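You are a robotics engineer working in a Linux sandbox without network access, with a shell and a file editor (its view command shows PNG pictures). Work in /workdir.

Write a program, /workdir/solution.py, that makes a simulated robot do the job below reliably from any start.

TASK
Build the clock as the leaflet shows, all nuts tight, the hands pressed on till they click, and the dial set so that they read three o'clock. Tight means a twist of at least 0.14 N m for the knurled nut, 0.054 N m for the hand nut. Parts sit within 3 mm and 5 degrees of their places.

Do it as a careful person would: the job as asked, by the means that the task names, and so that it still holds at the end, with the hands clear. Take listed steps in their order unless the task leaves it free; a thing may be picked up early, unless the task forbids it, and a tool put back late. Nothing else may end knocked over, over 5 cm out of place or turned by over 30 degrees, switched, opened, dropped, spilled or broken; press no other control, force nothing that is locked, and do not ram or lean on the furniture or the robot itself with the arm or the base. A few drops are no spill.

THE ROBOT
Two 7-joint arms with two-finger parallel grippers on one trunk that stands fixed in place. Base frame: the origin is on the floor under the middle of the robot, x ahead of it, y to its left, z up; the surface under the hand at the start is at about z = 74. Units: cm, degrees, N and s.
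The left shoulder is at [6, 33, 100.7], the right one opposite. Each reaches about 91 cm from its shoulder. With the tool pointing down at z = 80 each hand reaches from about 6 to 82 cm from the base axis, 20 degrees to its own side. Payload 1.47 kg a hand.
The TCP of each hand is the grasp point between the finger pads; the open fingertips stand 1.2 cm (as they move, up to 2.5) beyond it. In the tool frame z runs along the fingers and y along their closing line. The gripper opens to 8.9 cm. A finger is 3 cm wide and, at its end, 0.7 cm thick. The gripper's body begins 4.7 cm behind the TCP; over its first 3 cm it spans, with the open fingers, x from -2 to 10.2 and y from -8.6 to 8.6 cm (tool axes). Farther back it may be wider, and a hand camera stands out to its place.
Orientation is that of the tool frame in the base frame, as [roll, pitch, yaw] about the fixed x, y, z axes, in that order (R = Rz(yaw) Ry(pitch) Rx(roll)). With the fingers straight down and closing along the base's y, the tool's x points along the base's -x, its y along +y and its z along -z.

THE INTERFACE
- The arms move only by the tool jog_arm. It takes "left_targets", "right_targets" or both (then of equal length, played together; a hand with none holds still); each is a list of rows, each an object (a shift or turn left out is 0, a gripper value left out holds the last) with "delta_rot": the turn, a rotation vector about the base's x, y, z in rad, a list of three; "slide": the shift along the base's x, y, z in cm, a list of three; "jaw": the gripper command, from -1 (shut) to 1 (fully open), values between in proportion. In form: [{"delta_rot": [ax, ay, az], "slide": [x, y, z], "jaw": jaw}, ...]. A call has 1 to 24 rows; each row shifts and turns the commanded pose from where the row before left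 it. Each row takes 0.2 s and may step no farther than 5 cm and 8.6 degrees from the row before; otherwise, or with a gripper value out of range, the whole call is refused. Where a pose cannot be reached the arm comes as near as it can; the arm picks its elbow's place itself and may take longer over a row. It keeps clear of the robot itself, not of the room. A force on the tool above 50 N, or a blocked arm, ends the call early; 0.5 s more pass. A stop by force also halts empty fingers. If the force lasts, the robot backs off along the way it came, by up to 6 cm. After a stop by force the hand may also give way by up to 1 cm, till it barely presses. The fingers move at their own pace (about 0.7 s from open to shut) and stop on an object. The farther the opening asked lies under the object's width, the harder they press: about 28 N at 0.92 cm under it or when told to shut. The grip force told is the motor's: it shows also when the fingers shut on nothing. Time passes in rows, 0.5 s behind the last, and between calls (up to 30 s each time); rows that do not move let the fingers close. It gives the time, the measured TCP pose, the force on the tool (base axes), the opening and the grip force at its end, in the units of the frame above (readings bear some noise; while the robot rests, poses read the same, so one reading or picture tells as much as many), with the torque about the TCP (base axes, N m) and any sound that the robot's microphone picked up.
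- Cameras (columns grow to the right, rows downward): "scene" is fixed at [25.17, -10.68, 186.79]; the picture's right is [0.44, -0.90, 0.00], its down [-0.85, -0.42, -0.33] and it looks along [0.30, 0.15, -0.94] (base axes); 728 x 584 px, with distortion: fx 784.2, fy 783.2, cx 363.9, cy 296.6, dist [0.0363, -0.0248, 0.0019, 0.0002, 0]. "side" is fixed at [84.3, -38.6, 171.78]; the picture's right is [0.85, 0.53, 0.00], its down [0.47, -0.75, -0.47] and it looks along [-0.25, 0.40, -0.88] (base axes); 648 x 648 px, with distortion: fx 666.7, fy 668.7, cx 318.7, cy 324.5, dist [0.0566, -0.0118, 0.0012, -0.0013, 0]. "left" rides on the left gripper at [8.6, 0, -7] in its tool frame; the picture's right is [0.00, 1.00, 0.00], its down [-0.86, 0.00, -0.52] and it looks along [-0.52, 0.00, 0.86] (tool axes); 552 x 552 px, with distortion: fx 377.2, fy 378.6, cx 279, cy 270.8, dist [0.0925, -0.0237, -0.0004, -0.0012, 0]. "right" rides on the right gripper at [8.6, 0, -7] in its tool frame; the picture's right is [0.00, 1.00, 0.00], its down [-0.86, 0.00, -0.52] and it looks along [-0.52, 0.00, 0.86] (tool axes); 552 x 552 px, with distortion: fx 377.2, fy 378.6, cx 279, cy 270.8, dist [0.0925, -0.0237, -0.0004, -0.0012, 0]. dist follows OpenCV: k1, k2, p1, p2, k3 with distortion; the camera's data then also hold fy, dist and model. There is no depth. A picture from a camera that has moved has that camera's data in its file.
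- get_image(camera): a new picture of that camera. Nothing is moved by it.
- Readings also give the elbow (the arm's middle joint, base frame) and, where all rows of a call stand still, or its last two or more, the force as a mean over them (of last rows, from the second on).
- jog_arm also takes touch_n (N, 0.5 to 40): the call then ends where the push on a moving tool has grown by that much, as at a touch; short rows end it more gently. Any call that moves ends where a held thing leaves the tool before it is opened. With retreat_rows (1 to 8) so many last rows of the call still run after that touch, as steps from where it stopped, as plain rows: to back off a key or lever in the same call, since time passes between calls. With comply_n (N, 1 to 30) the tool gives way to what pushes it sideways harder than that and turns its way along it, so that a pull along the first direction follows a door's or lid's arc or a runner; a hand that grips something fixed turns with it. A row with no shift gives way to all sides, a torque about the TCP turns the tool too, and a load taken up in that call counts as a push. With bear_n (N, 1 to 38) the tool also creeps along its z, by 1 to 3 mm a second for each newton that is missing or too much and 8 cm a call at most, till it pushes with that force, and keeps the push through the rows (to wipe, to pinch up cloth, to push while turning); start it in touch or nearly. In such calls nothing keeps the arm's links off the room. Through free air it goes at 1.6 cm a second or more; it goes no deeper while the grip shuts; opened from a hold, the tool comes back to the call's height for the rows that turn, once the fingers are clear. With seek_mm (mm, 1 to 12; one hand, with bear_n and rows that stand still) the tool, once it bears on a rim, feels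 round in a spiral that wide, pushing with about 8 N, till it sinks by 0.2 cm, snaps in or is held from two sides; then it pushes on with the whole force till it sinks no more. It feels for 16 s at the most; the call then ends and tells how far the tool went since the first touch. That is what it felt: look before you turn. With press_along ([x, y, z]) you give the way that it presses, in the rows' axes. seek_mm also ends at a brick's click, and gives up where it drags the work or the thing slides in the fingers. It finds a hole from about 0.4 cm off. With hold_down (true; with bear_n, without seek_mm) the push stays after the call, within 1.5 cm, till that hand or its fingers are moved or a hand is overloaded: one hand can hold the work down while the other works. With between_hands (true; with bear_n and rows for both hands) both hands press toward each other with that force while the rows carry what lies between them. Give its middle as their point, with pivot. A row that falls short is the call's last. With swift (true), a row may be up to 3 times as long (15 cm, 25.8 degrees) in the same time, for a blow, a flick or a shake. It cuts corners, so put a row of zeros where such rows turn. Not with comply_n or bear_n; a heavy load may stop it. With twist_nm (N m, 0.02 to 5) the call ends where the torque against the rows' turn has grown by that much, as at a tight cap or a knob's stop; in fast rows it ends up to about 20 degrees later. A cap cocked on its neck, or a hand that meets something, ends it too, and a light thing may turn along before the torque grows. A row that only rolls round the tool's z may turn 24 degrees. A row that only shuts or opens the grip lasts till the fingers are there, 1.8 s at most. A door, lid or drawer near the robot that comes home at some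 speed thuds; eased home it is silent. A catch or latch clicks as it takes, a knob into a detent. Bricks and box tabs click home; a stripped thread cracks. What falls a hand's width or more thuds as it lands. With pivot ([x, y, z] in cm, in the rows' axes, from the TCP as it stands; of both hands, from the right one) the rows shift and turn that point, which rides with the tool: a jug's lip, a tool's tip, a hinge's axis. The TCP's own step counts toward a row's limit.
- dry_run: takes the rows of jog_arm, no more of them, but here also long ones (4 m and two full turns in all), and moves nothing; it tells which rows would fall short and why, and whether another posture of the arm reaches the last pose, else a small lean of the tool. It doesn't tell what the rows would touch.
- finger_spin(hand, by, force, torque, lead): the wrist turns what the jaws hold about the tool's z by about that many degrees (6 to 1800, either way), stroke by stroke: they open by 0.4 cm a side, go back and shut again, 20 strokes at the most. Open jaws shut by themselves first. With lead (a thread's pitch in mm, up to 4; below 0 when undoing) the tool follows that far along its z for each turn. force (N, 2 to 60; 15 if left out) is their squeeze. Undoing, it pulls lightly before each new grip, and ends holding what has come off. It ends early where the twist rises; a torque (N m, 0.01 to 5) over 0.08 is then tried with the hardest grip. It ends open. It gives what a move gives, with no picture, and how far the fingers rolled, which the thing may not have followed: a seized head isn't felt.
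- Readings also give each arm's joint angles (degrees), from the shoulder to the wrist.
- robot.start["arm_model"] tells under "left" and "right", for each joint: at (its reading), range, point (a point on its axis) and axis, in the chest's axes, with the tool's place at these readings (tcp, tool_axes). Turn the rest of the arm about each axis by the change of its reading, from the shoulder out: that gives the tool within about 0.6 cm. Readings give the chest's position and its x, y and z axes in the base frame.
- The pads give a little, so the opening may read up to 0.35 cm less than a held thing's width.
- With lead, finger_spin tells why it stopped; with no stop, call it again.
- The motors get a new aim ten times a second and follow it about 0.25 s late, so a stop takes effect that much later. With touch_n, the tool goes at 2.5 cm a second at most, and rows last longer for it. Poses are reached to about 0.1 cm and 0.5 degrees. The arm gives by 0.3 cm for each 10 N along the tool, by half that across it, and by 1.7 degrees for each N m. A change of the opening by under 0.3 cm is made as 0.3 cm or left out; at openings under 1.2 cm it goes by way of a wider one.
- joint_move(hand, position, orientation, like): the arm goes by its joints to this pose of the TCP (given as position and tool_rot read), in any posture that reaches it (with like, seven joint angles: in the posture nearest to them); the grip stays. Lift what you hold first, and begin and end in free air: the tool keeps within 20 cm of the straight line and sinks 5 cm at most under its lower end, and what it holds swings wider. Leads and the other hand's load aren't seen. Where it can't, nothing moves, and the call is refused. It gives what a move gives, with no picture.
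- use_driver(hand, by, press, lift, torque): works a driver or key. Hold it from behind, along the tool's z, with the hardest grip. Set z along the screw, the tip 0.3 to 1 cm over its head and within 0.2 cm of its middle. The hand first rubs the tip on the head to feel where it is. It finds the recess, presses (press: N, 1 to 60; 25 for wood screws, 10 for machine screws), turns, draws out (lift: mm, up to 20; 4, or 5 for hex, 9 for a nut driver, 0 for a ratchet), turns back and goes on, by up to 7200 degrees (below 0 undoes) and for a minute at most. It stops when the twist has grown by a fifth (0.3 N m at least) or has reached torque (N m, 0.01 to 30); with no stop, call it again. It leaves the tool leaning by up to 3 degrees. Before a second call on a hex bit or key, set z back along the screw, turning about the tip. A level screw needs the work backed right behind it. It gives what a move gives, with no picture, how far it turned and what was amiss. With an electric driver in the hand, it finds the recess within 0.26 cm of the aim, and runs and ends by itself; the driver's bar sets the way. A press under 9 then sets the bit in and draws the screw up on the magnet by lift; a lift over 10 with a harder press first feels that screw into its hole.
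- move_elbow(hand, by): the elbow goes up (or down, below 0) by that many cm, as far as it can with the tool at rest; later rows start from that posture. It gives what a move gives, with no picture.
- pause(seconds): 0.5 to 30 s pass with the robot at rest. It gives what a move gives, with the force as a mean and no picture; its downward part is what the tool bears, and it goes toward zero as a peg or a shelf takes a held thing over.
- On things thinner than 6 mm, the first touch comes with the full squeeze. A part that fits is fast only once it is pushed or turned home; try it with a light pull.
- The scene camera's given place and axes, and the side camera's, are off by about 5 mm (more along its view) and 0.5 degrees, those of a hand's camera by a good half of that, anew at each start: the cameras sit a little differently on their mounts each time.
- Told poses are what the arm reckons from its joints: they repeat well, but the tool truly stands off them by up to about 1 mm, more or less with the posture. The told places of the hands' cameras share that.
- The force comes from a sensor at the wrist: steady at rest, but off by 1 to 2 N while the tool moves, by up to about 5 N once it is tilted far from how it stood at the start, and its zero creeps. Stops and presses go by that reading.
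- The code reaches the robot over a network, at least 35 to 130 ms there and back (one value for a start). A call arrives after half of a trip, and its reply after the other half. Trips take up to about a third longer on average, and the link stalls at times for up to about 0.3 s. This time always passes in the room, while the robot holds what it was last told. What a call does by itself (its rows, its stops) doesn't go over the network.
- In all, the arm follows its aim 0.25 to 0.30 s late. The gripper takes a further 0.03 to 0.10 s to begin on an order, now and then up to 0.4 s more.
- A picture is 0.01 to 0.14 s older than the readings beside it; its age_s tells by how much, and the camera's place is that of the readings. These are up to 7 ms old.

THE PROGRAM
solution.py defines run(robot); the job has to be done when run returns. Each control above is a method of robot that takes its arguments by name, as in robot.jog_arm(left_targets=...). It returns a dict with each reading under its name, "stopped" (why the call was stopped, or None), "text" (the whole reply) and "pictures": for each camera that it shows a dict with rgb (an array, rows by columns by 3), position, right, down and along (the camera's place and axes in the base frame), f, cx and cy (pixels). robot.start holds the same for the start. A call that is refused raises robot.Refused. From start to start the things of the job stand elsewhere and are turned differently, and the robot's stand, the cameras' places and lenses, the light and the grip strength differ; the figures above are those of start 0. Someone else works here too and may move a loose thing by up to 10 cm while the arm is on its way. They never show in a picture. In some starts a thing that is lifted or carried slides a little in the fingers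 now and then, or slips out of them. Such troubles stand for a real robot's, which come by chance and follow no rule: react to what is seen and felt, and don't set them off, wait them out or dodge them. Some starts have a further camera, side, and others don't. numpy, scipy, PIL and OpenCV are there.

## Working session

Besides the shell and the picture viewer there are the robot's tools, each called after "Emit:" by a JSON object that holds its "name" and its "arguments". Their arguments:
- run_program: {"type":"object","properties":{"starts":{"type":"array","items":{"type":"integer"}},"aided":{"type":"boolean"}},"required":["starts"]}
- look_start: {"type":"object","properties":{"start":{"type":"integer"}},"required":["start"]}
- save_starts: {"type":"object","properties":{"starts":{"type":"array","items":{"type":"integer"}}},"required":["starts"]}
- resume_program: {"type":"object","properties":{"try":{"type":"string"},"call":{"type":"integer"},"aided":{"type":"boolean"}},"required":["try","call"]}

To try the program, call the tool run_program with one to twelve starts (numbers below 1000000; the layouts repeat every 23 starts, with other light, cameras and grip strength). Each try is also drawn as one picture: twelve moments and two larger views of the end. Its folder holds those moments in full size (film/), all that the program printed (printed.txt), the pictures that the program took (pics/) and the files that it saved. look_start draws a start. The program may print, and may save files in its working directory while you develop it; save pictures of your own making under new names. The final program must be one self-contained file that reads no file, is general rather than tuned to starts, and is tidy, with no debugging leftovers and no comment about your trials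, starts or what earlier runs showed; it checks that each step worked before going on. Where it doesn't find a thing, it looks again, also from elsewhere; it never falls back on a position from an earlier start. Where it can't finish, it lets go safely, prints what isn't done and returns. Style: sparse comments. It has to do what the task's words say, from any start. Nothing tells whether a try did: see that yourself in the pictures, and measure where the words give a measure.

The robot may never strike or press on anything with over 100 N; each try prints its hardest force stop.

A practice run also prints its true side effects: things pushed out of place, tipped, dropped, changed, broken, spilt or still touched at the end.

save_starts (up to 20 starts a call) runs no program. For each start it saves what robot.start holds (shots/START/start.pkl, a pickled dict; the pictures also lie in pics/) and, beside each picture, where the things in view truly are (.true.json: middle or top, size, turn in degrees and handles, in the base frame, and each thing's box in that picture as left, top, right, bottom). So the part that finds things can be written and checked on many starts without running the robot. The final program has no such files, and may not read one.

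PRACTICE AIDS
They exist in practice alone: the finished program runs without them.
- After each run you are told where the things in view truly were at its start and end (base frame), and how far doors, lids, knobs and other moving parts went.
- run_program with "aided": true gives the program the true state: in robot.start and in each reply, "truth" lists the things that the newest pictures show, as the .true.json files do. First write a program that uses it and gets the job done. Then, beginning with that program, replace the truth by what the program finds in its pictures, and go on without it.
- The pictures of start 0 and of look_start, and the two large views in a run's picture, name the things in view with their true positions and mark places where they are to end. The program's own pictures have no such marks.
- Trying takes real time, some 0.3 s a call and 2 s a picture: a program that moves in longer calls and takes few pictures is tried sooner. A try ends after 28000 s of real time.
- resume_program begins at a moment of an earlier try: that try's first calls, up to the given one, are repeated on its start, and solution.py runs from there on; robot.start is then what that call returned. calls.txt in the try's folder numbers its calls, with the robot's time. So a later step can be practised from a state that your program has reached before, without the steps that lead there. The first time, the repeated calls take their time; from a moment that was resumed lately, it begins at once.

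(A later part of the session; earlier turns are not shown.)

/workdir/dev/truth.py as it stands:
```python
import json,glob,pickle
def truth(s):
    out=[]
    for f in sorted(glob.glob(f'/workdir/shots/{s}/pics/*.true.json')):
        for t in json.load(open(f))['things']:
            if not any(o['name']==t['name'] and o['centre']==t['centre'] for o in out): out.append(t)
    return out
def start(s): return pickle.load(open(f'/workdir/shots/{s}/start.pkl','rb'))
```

View /workdir/view/m0.png

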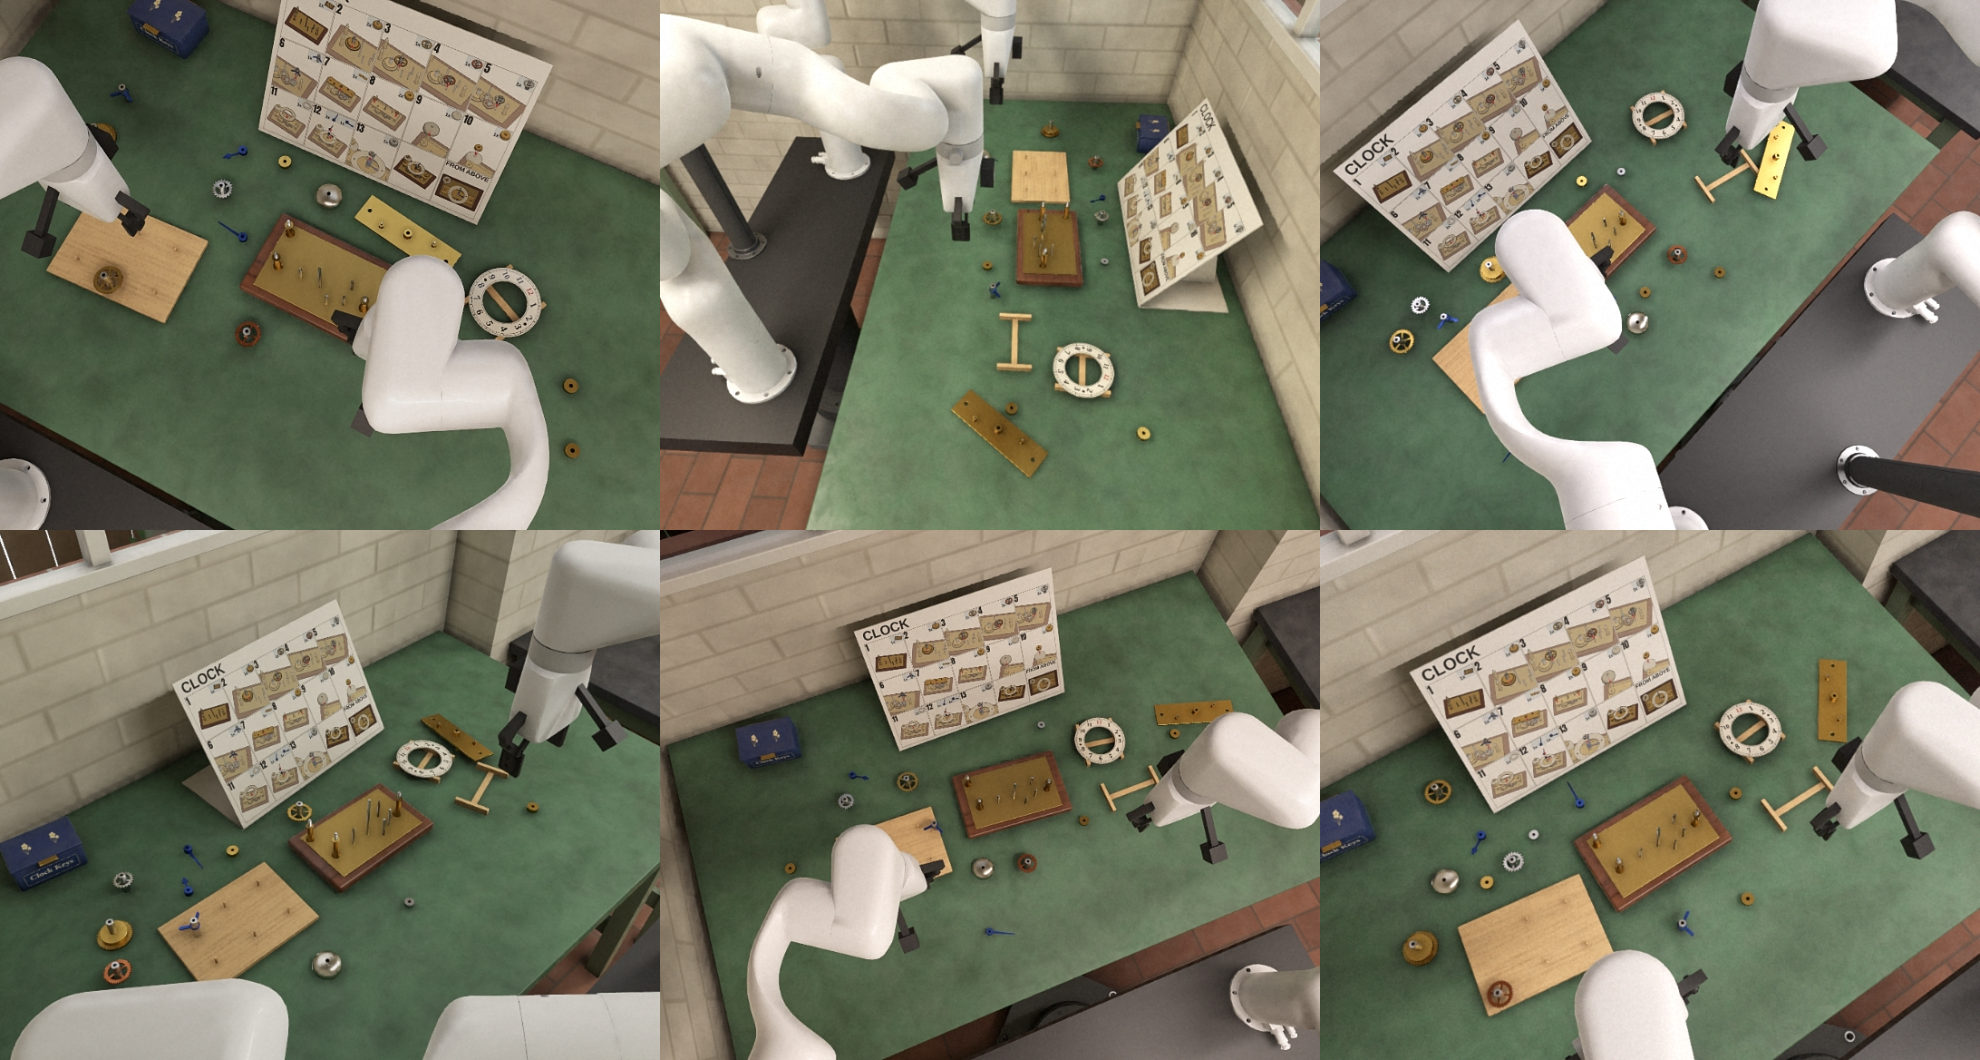

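View /workdir/view/m1.png

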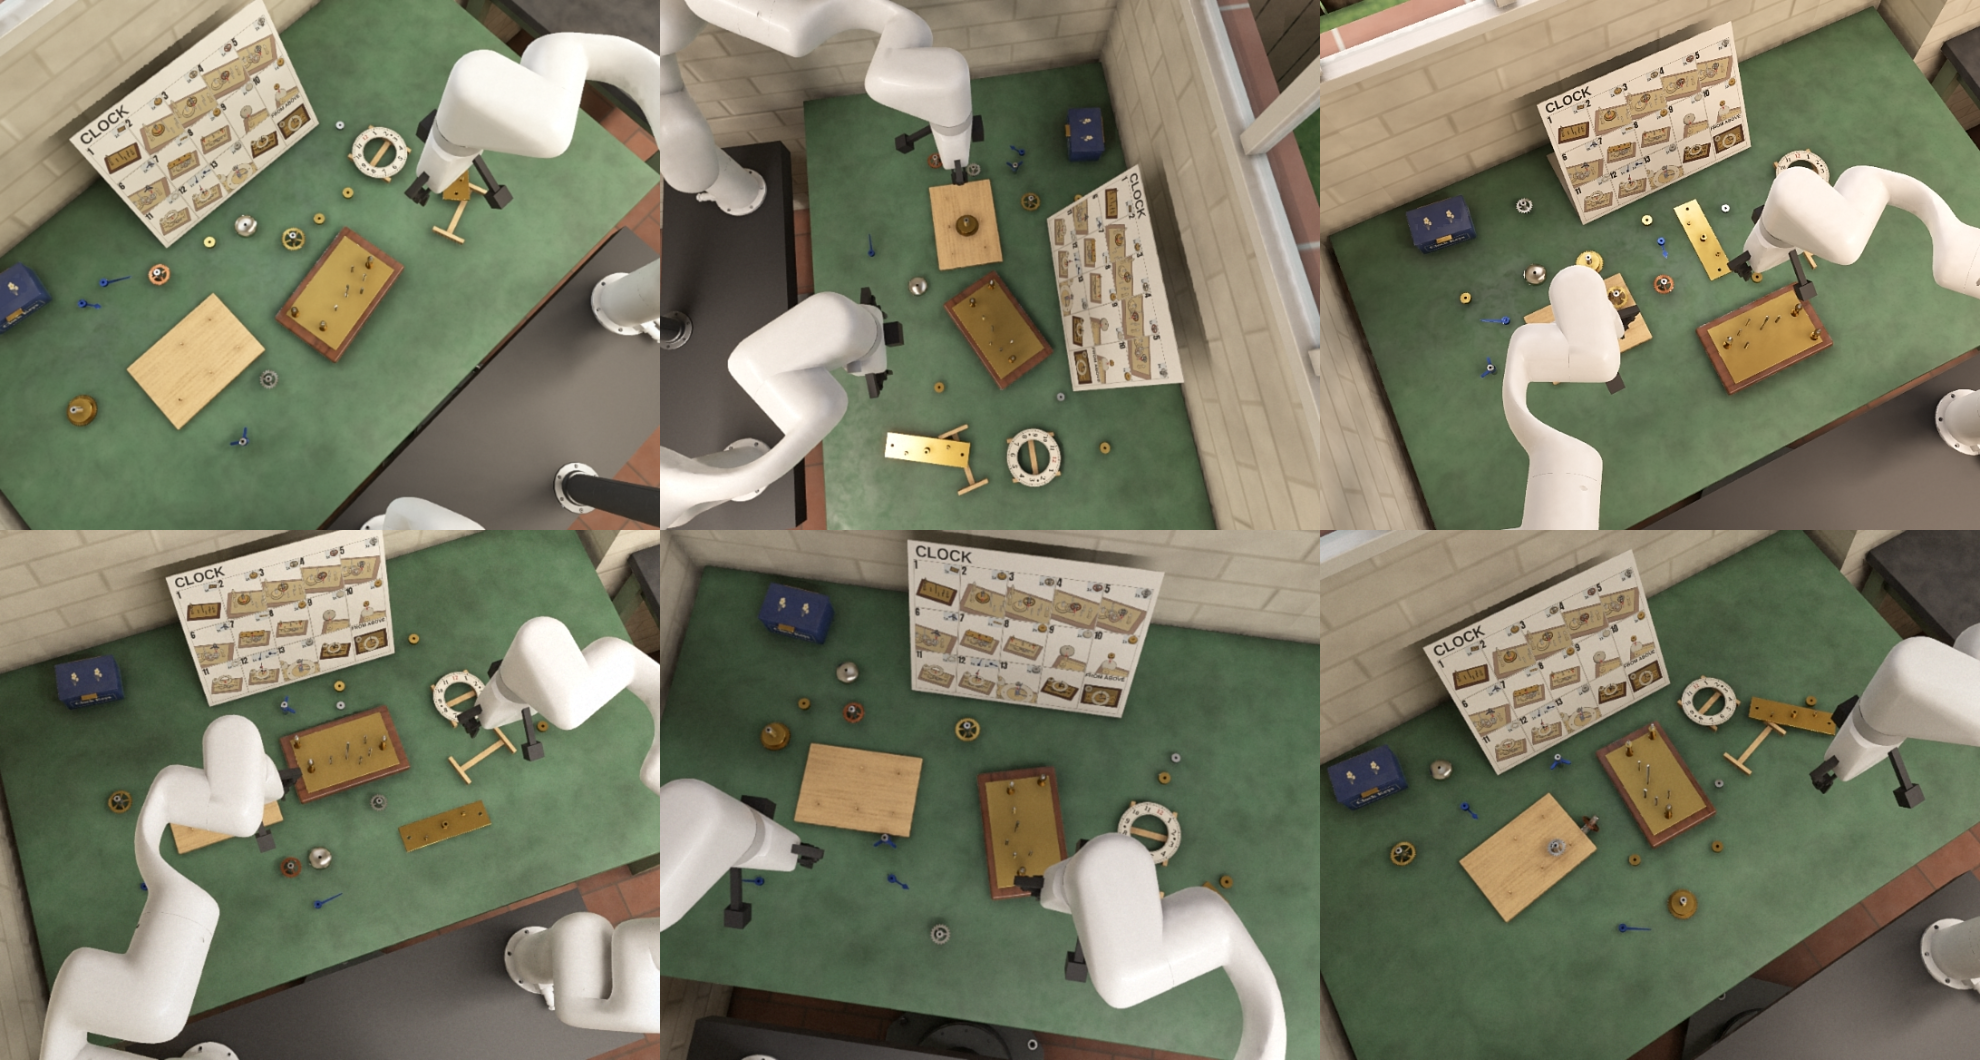

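```bash
cd /workdir/dev; python3 -c "
from truth import *
import numpy as np, collections
R=collections.defaultdict(list)
for s in range(40):
    d=start(s)
    T=truth(s)
    odd=[(t['name'],t['centre'],t['yaw'],t['tilt'],t['foot_top_z']) for t in T if t['tilt']>0 or (abs(t['foot_top_z'][0]-74)>0.05 and t['name']!='chapter ring')]
    print(s,len(T),list(d['pictures'])[3:],odd)
    for t in T: R[t['name']].append(t['centre']+[t['yaw']])
for k,v in R.items():
    v=np.array(v); print(k,len(v),v.min(0),v.max(0))
"
python3 -c "
import cv2,numpy as np
for k in range(2,4):
    ims=[cv2.resize(cv2.imread(f'/workdir/shots/{s}/pics/000_scene.png'),(660,530)) for s in range(k*6,k*6+6)]
    cv2.imwrite(f'/workdir/view/m{k}.png',np.vstack([np.hstack(ims[:3]),np.hstack(ims[3:])]))
"
```

```text
0 16 ['side'] [('centre wheel', [41.7, 37.5, 77.1], -121.0, 0, [75.0, 79.2])]
1 16 ['side'] [('clock bell', [44.2, 38.4, 75.4], -144.0, 13, [73.8, 77.0])]
2 16 ['side'] [('front plate', [42.7, -38.4, 75.6], 116.0, 17, [74.0, 77.2])]
3 15 ['side'] [('clock anchor', [63.8, 32.7, 77.1], 100.0, 0, [75.0, 79.2]), ('front plate', [70.1, -38.3, 75.7], -8.0, 7, [74.0, 77.5])]
4 16 ['side'] [('spring barrel', [54.0, 39.4, 76.6], 108.0, 15, [73.7, 79.6]), ('clock anchor', [62.0, 16.2, 77.1], -121.0, 0, [75.0, 79.2])]
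5 16 ['side'] [('copper wheel', [54.0, 42.9, 77.1], -130.0, 0, [75.0, 79.2])]
6 16 ['side'] [('front plate', [50.4, -30.8, 75.8], 135.0, 6, [74.0, 77.6])]
7 16 ['side'] [('spring barrel', [61.5, 15.2, 77.1], 0.0, 0, [75.0, 79.2]), ('front plate', [45.7, -35.2, 75.6], -15.0, 13, [74.0, 77.3])]
8 16 ['side'] [('centre wheel', [58.7, 18.1, 77.1], 8.0, 0, [75.0, 79.2])]
9 16 ['side'] [('spring barrel', [60.9, 22.9, 77.1], 139.0, 0, [75.0, 79.2])]
10 16 ['side'] []
11 16 ['side'] [('copper wheel', [62.8, 11.6, 75.7], -157.0, 64, [72.5, 78.9]), ('escape wheel', [61.5, 19.7, 77.1], -176.0, 0, [75.0, 79.2]), ('front plate', [61.3, -37.2, 75.7], 46.0, 7, [74.0, 77.4])]
12 16 ['side'] [('clock anchor', [56.4, 27.2, 77.1], -52.0, 0, [75.0, 79.2]), ('clock bell', [58.3, 35.0, 75.9], -7.0, 0, [75.0, 76.8])]
13 16 ['side'] [('spring barrel', [34.8, 27.8, 76.8], -91.0, 20, [73.6, 80.0]), ('copper wheel', [70.9, 10.0, 75.6], 139.0, 59, [72.3, 78.8]), ('clock anchor', [39.4, 9.2, 74.9], -18.0, 68, [73.0, 76.8]), ('front plate', [58.0, -44.8, 75.4], -160.0, 13, [74.0, 76.9]), ('knurled nut', [60.9, -47.3, 74.7], -167.0, 13, [73.9, 75.6])]
14 16 ['side'] [('clock anchor', [76.6, 31.5, 75.1], -164.0, 86, [73.8, 76.4]), ('front plate', [38.1, -35.3, 75.7], 170.0, 10, [74.0, 77.4])]
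15 16 ['side'] [('centre wheel', [44.2, 12.6, 77.1], -92.0, 0, [75.0, 79.2]), ('front plate', [60.4, -52.0, 75.5], 176.0, 15, [74.0, 77.0]), ('clock bell', [54.9, 27.1, 75.9], 63.0, 0, [75.0, 76.8]), ('knurled nut', [62.6, -55.0, 74.7], -12.0, 14, [73.9, 75.6])]
16 16 ['side'] [('escape wheel', [50.4, 22.6, 77.1], -8.0, 0, [75.0, 79.2]), ('front plate', [39.3, -19.9, 76.0], 23.0, 7, [74.0, 78.0])]
17 16 ['side'] [('front plate', [45.7, -36.9, 76.1], -98.0, 5, [74.4, 77.8]), ('clock bell', [60.4, 20.4, 75.9], 45.0, 0, [75.0, 76.8])]
18 16 ['side'] [('front plate', [42.2, -31.8, 76.0], -34.0, 9, [74.0, 78.0]), ('clock bell', [52.2, 32.1, 76.0], 26.0, 2, [75.0, 77.0])]
19 16 ['side'] [('front plate', [79.5, -26.4, 75.6], 84.0, 17, [74.0, 77.2])]
20 16 ['side'] [('centre wheel', [47.4, 24.7, 77.1], -133.0, 0, [75.0, 79.2])]
21 16 ['side'] [('escape wheel', [69.5, 24.5, 77.1], -15.0, 0, [75.0, 79.2]), ('front plate', [47.3, -52.1, 75.8], -94.0, 6, [74.0, 77.5]), ('clock bell', [60.5, 26.7, 75.6], 97.0, 18, [74.0, 77.2])]
22 16 ['side'] [('centre wheel', [60.8, 23.5, 77.1], -106.0, 0, [75.0, 79.2]), ('front plate', [51.5, -23.4, 76.0], -32.0, 7, [74.1, 77.9])]
23 16 ['side'] [('centre wheel', [41.7, 37.5, 77.1], -121.0, 0, [75.0, 79.2])]
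24 16 ['side'] [('clock bell', [44.2, 38.4, 75.4], -144.0, 13, [73.8, 77.0])]
25 16 ['side'] [('front plate', [42.7, -38.4, 75.6], 116.0, 17, [74.0, 77.2])]
26 16 ['side'] [('clock anchor', [63.8, 32.7, 77.1], 100.0, 0, [75.0, 79.2]), ('front plate', [70.1, -38.3, 75.7], -8.0, 7, [74.0, 77.5])]
27 16 ['side'] [('spring barrel', [54.0, 39.4, 76.6], 108.0, 15, [73.7, 79.6]), ('clock anchor', [62.0, 16.2, 77.1], -121.0, 0, [75.0, 79.2])]
28 16 ['side'] [('copper wheel', [54.0, 42.9, 77.1], -130.0, 0, [75.0, 79.2])]
29 16 ['side'] [('front plate', [50.4, -30.8, 75.8], 135.0, 6, [74.0, 77.6])]
30 16 ['side'] [('spring barrel', [61.5, 15.2, 77.1], 0.0, 0, [75.0, 79.2]), ('front plate', [45.7, -35.2, 75.6], -15.0, 13, [74.0, 77.3])]
31 16 ['side'] [('centre wheel', [58.7, 18.1, 77.1], 8.0, 0, [75.0, 79.2])]
32 16 ['side'] [('spring barrel', [60.9, 22.9, 77.1], 139.0, 0, [75.0, 79.2])]
33 16 ['side'] []
34 16 ['side'] [('copper wheel', [62.8, 11.6, 75.7], -157.0, 64, [72.5, 78.9]), ('escape wheel', [61.5, 19.7, 77.1], -176.0, 0, [75.0, 79.2]), ('front plate', [61.3, -37.2, 75.7], 46.0, 7, [74.0, 77.4])]
35 16 ['side'] [('clock anchor', [56.4, 27.2, 77.1], -52.0, 0, [75.0, 79.2]), ('clock bell', [58.3, 35.0, 75.9], -7.0, 0, [75.0, 76.8])]
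36 16 ['side'] [('spring barrel', [34.8, 27.8, 76.8], -91.0, 20, [73.6, 80.0]), ('copper wheel', [70.9, 10.0, 75.6], 139.0, 59, [72.3, 78.8]), ('clock anchor', [39.4, 9.2, 74.9], -18.0, 68, [73.0, 76.8]), ('front plate', [58.0, -44.8, 75.4], -160.0, 13, [74.0, 76.9]), ('knurled nut', [60.9, -47.3, 74.7], -167.0, 13, [73.9, 75.6])]
37 16 ['side'] [('clock anchor', [76.7, 31.5, 75.1], -164.0, 86, [73.8, 76.4]), ('front plate', [38.1, -35.3, 75.7], 170.0, 10, [74.0, 77.4])]
38 16 ['side'] [('centre wheel', [44.2, 12.6, 77.1], -92.0, 0, [75.0, 79.2]), ('front plate', [60.4, -52.0, 75.5], 176.0, 15, [74.0, 77.0]), ('clock bell', [54.9, 27.1, 75.9], 63.0, 0, [75.0, 76.8]), ('knurled nut', [62.6, -55.0, 74.7], -12.0, 14, [73.9, 75.6])]
39 16 ['side'] [('escape wheel', [50.4, 22.6, 77.1], -8.0, 0, [75.0, 79.2]), ('front plate', [39.3, -19.9, 76.0], 23.0, 7, [74.0, 78.0])]
clock plinth 40 [  37.1  -16.3   79.7 -165. ] [ 65.1   8.8  79.7 178. ]
spring barrel 40 [  34.8    4.6   76.1 -177. ] [ 84.7  57.9  77.1 163. ]
centre wheel 40 [  34.     2.4   76.1 -179. ] [ 91.4  50.1  77.1 174. ]
copper wheel 40 [  29.3  -15.7   75.6 -178. ] [ 76.8  45.7  77.1 139. ]
escape wheel 40 [  36.5  -17.5   76.1 -176. ] [ 86.1  41.4  77.1 136. ]
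clock anchor 40 [  38.5  -11.9   74.9 -175. ] [ 79.4  54.   77.1 176. ]
front plate 40 [  36.6  -52.1   74.8 -160. ] [ 79.5  -2.4  76.1 176. ]
chapter ring 40 [  60.3  -40.    75.5 -131. ] [ 73.5 -19.1  75.5 -81. ]
clock bell 40 [  34.4    0.4   74.9 -168. ] [ 89.9  51.6  76.  166. ]
knurled nut 116 [  34.1  -55.    74.6 -167. ] [ 90.3  48.   74.7 178. ]
hour hand 40 [  34.8   -3.8   74.5 -165. ] [ 80.5  51.7  74.5 172. ]
minute hand 40 [  29.9   -7.7   74.5 -174. ] [ 80.8  58.7  74.5 177. ]
hand nut 40 [  42.   -38.1   74.5 -142. ] [ 78.1  25.5  74.5 172. ]
wheel board 18 [  47.1   16.    75.2 -104. ] [ 61.1  37.8  75.2 -87. ]
plate rest 24 [  41.9  -38.8   74.7 -113. ] [ 60.2 -18.5  74.7 -70. ]
ring rest 1 [ 63.8 -35.3  74.7 -88. ] [ 63.8 -35.3  74.7 -88. ]
```

View /workdir/view/m2.png

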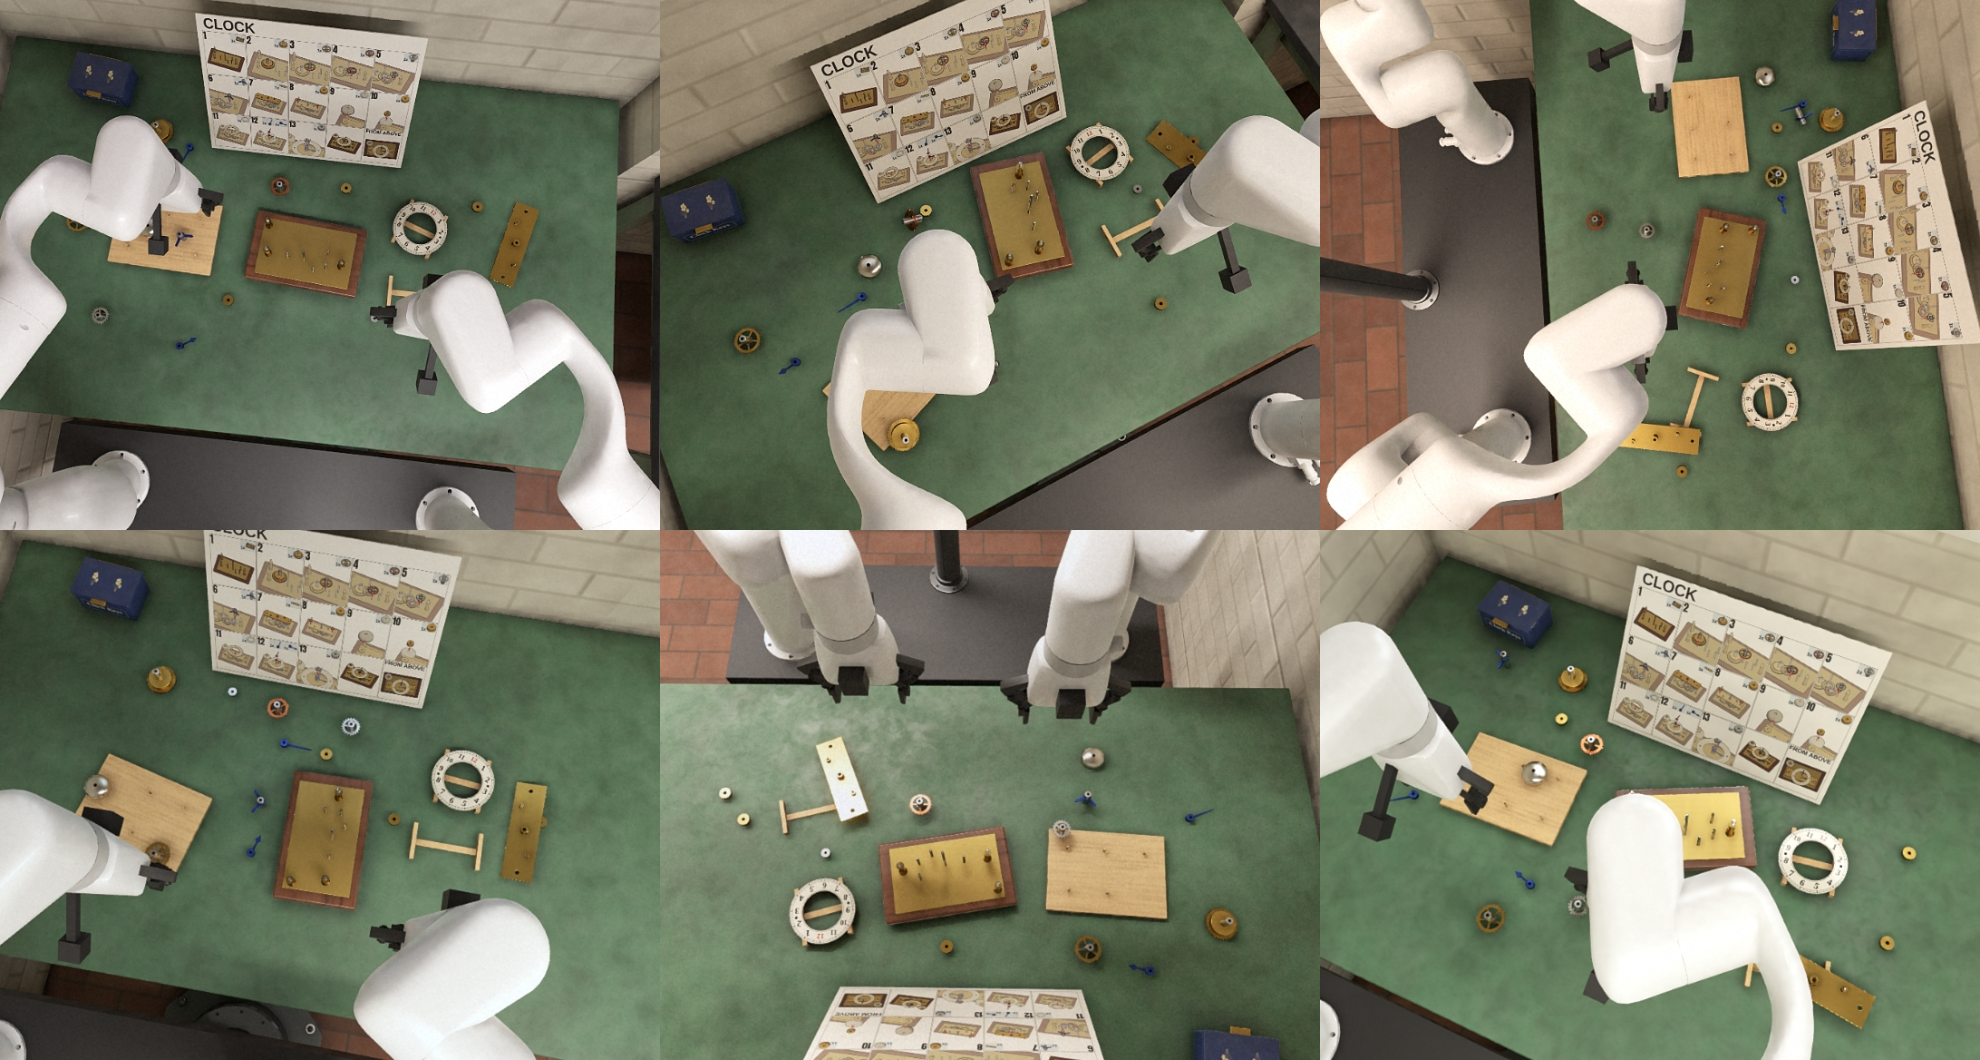

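View /workdir/view/m3.png

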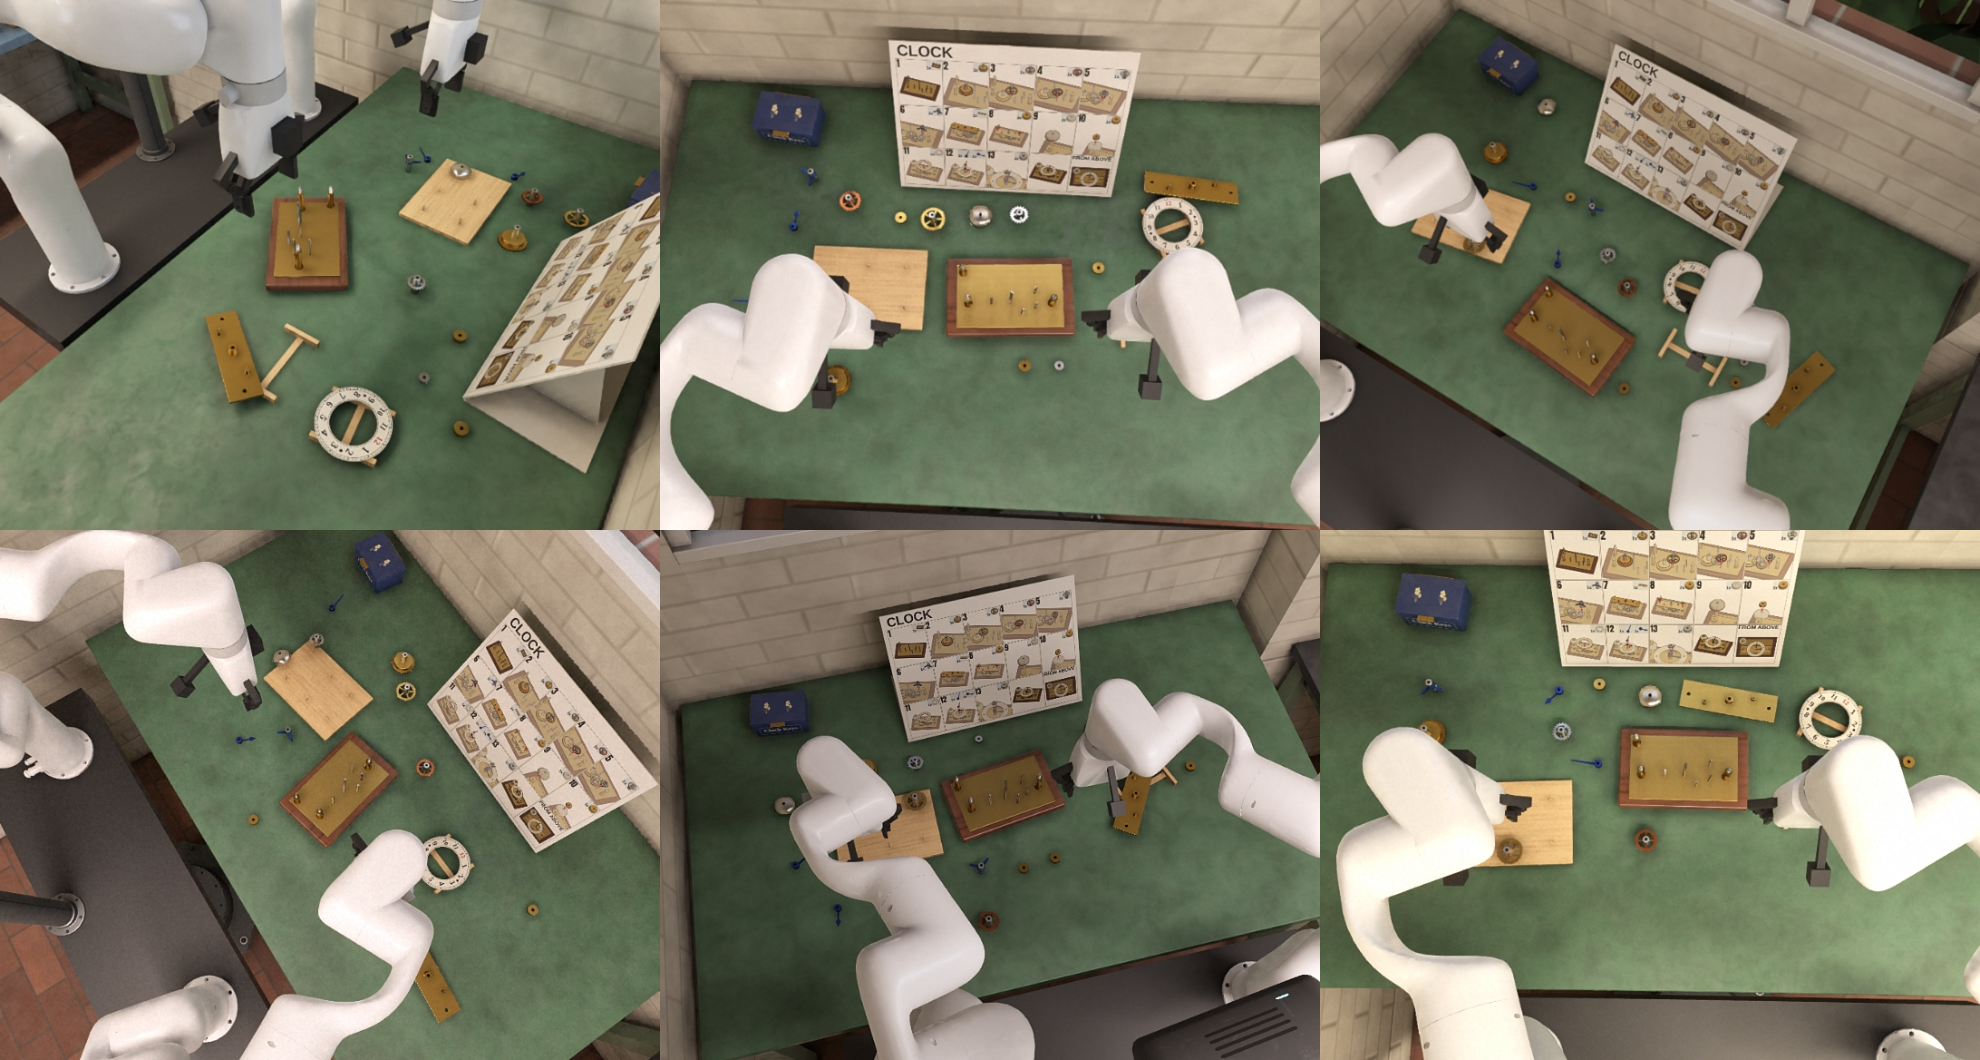

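```bash
cd /workdir/dev; cat > cam.py <<'E'
import numpy as np, cv2, json
class Cam:
    def __init__(s,p):
        s.o=np.array(p['position'],float); R=np.array([p['right'],p['down'],p['along']],float)
        u,_,vt=np.linalg.svd(R); s.R=u@vt
        s.K=np.array([[p['f'],0,p['cx']],[0,p.get('fy',p['f']),p['cy']],[0,0,1]],float)
        s.d=np.array(p.get('dist',[0]*5),float); s.rgb=p.get('rgb')
    def proj(s,P):
        P=np.asarray(P,float); q=(P-s.o)@s.R.T
        x=q[...,0]/q[...,2]; y=q[...,1]/q[...,2]; r=x*x+y*y; k1,k2,p1,p2,k3=s.d
        g=1+r*(k1+r*(k2+r*k3))
        return np.stack([s.K[0,0]*(x*g+2*p1*x*y+p2*(r+2*x*x))+s.K[0,2], s.K[1,1]*(y*g+p1*(r+2*y*y)+2*p2*x*y)+s.K[1,2]],-1)
    def ray(s,uv):
        uv=np.asarray(uv,float); n=cv2.undistortPoints(uv.reshape(-1,1,2),s.K,s.d).reshape(uv.shape)
        d=np.concatenate([n,np.ones(n.shape[:-1]+(1,))],-1)@s.R
        return d/np.linalg.norm(d,axis=-1,keepdims=True)
    def on(s,uv,z):
        d=s.ray(uv); return s.o+d*((z-s.o[2])/d[...,2])[...,None]
def load(path):
    p=json.load(open(path+'.json')); p['rgb']=cv2.imread(path+'.png')[...,::-1].copy(); return Cam(p)
def tri(cams,uvs):
    A=np.zeros((3,3)); b=np.zeros(3)
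    for c,uv in zip(cams,uvs):
        d=c.ray(uv); M=np.eye(3)-np.outer(d,d); A+=M; b+=M@c.o
    return np.linalg.solve(A,b)
E
python3 -c "
from cam import *
a=load('/workdir/shots/0/pics/000_scene'); b=load('/workdir/shots/0/pics/000_side')
print(tri([a,b],[(527,247),(383,480)]), tri([a,b],[(609,71),(527,491)]), a.on((286,143),74))
for s,uv,k in [(12,[(211,165),(402,167)],1)]:
    pass
"

```

```text
[ 78.61509818 -12.14541913  75.8420478 ] [ 93.51241887 -11.99331872 101.35598288] [79.16638304 30.12604926 74.        ]
```

Emit:
{"name": "look_start", "arguments": {"start": 13}}

```text
t: 0.0
left_position: [44.77, 11.72, 105.46]
left_tool_rot: [-180.0, 0.0, 180.0]
left_force: [0.0, 0.0, 0.0]
left_moment: [0.0, 0.0, 0.0]
left_opening: 8.89
left_grasp_force: 0.1
left_joint angles: [41.3, -7.4, -11.7, 110.4, -1.5, 76.8, -150.0]
left_elbow: [7.7, 32.89, 130.41]
right_position: [41.29, -21.08, 105.83]
right_tool_rot: [-179.9, 0.2, -179.9]
right_force: [0.0, 0.0, 0.0]
right_moment: [0.0, 0.0, 0.0]
right_opening: 8.89
right_grasp_force: 0.1
right_joint angles: [79.3, -33.6, -46.0, 121.5, -23.8, 83.7, -138.8]
right_elbow: [7.3, -46.7, 127.1]
chest position: [0.01, 0.0, 100.72]
chest axes: [[1.0, 0.0004, 0.0], [-0.0004, 1.0, 0.0], [0.0, 0.0, 1.0]]
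pictures: runs/003_start13/pics/000_scene.png, runs/003_start13/pics/000_right.png, runs/003_start13/pics/000_left.png, runs/003_start13/pics/000_side.png
```

View /workdir/runs/003_start13/pics/000_side.png

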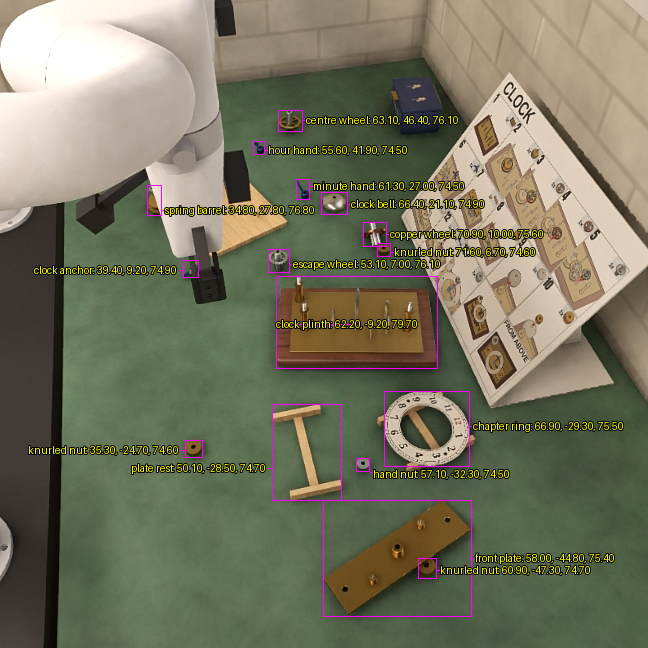

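```bash
cd /workdir; cat > solution.py <<'E'
import numpy as np, cv2, time, os
from scipy.spatial.transform import Rotation as Rot

def run(robot):
    st = {'r': robot.start}
    def pose(h):
        r = st['r']
        return np.array(r[h+'_position']), Rot.from_euler('xyz', r[h+'_tool_rot'], degrees=True)
    def go(h, p, R, jaw=None):
        p0, R0 = pose(h)
        d = np.array(p)-p0; w = (R*R0.inv()).as_rotvec()
        n = int(max(np.linalg.norm(d)/3.5, np.degrees(np.linalg.norm(w))/7))+1
        row = {'slide': list(d/n), 'delta_rot': list(w/n)}
        if jaw is not None: row['jaw'] = jaw
        rows = [row]*n
        for i in range(0, n, 24):
            t=time.time()
            st['r'] = robot.jog_arm(**{h+'_targets': rows[i:i+24]})
            print('jog',n,time.time()-t, st['r']['stopped'], list(st['r']['pictures']))
        print(np.round(p,1), pose(h)[0], st['r'][h+'_joint angles'])
    def pic(c):
        t=time.time()
        r = robot.get_image(camera=c)
        print('pic', time.time()-t, list(r.keys()))
        return r
    print(dir(robot), os.getcwd())
    go('left', [40,45,105], pose('left')[1])
    print(st['r']['text'])
    n = np.array([-0.866,0,0.5]); up=np.array([0.5,0,0.866])
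    # camera axes in tool
    Ct = np.array([[0,1,0],[-0.857,0,-0.515],[-0.515,0,0.857]])
    Cw = np.array([[0,1,0], up, -n])
    R = Rot.from_matrix(Cw.T@Ct)
    base=np.array([78.0,0,74.5])
    for s,y,dist in [(14,9,26)]+[(s,y,16.5) for s,ys in ((25,(-7,1.5,9,17,25)),(17,(25,17,9,1.5,-7)),(9.5,(-7,1.5,9,17,25))) for y in ys]:
        c = base+up*s+np.array([0,y,0])+n*dist
        p = c - R.apply([8.6,0,-7])
        if p[2]<88: 
            pass
        go('right', p, R)
        r=pic('right')
    print(r['text'])
E
python3 -c "
import numpy as np
from scipy.spatial.transform import Rotation as Rot
n = np.array([-0.866,0,0.5]); up=np.array([0.5,0,0.866])
Ct = np.array([[0,1,0],[-0.857,0,-0.515],[-0.515,0,0.857]])
Cw = np.array([[0,1,0], up, -n])
print(np.linalg.det(Cw),np.linalg.det(Ct))
R = Rot.from_matrix(Cw.T@Ct); print(R.as_matrix().round(2))
base=np.array([78.0,0,74.5])
for s,d in ((14,26),(25,16.5),(9.5,16.5)):
  c = base+up*s+n*d; print(c, c-R.apply([8.6,0,-7]))
"
```

```text
0.999956 0.999674
[[-0.87  0.    0.48]
 [ 0.    1.   -0.  ]
 [-0.48 -0.   -0.87]]
[62.484  0.    99.624] [ 7.33992674e+01 -1.02404833e-15  9.76703017e+01]
[ 76.211   0.    104.4  ] [ 8.71262674e+01 -1.02404833e-15  1.02446302e+02]
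[68.461  0.    90.977] [ 7.93762674e+01 -1.02404833e-15  8.90233017e+01]
```

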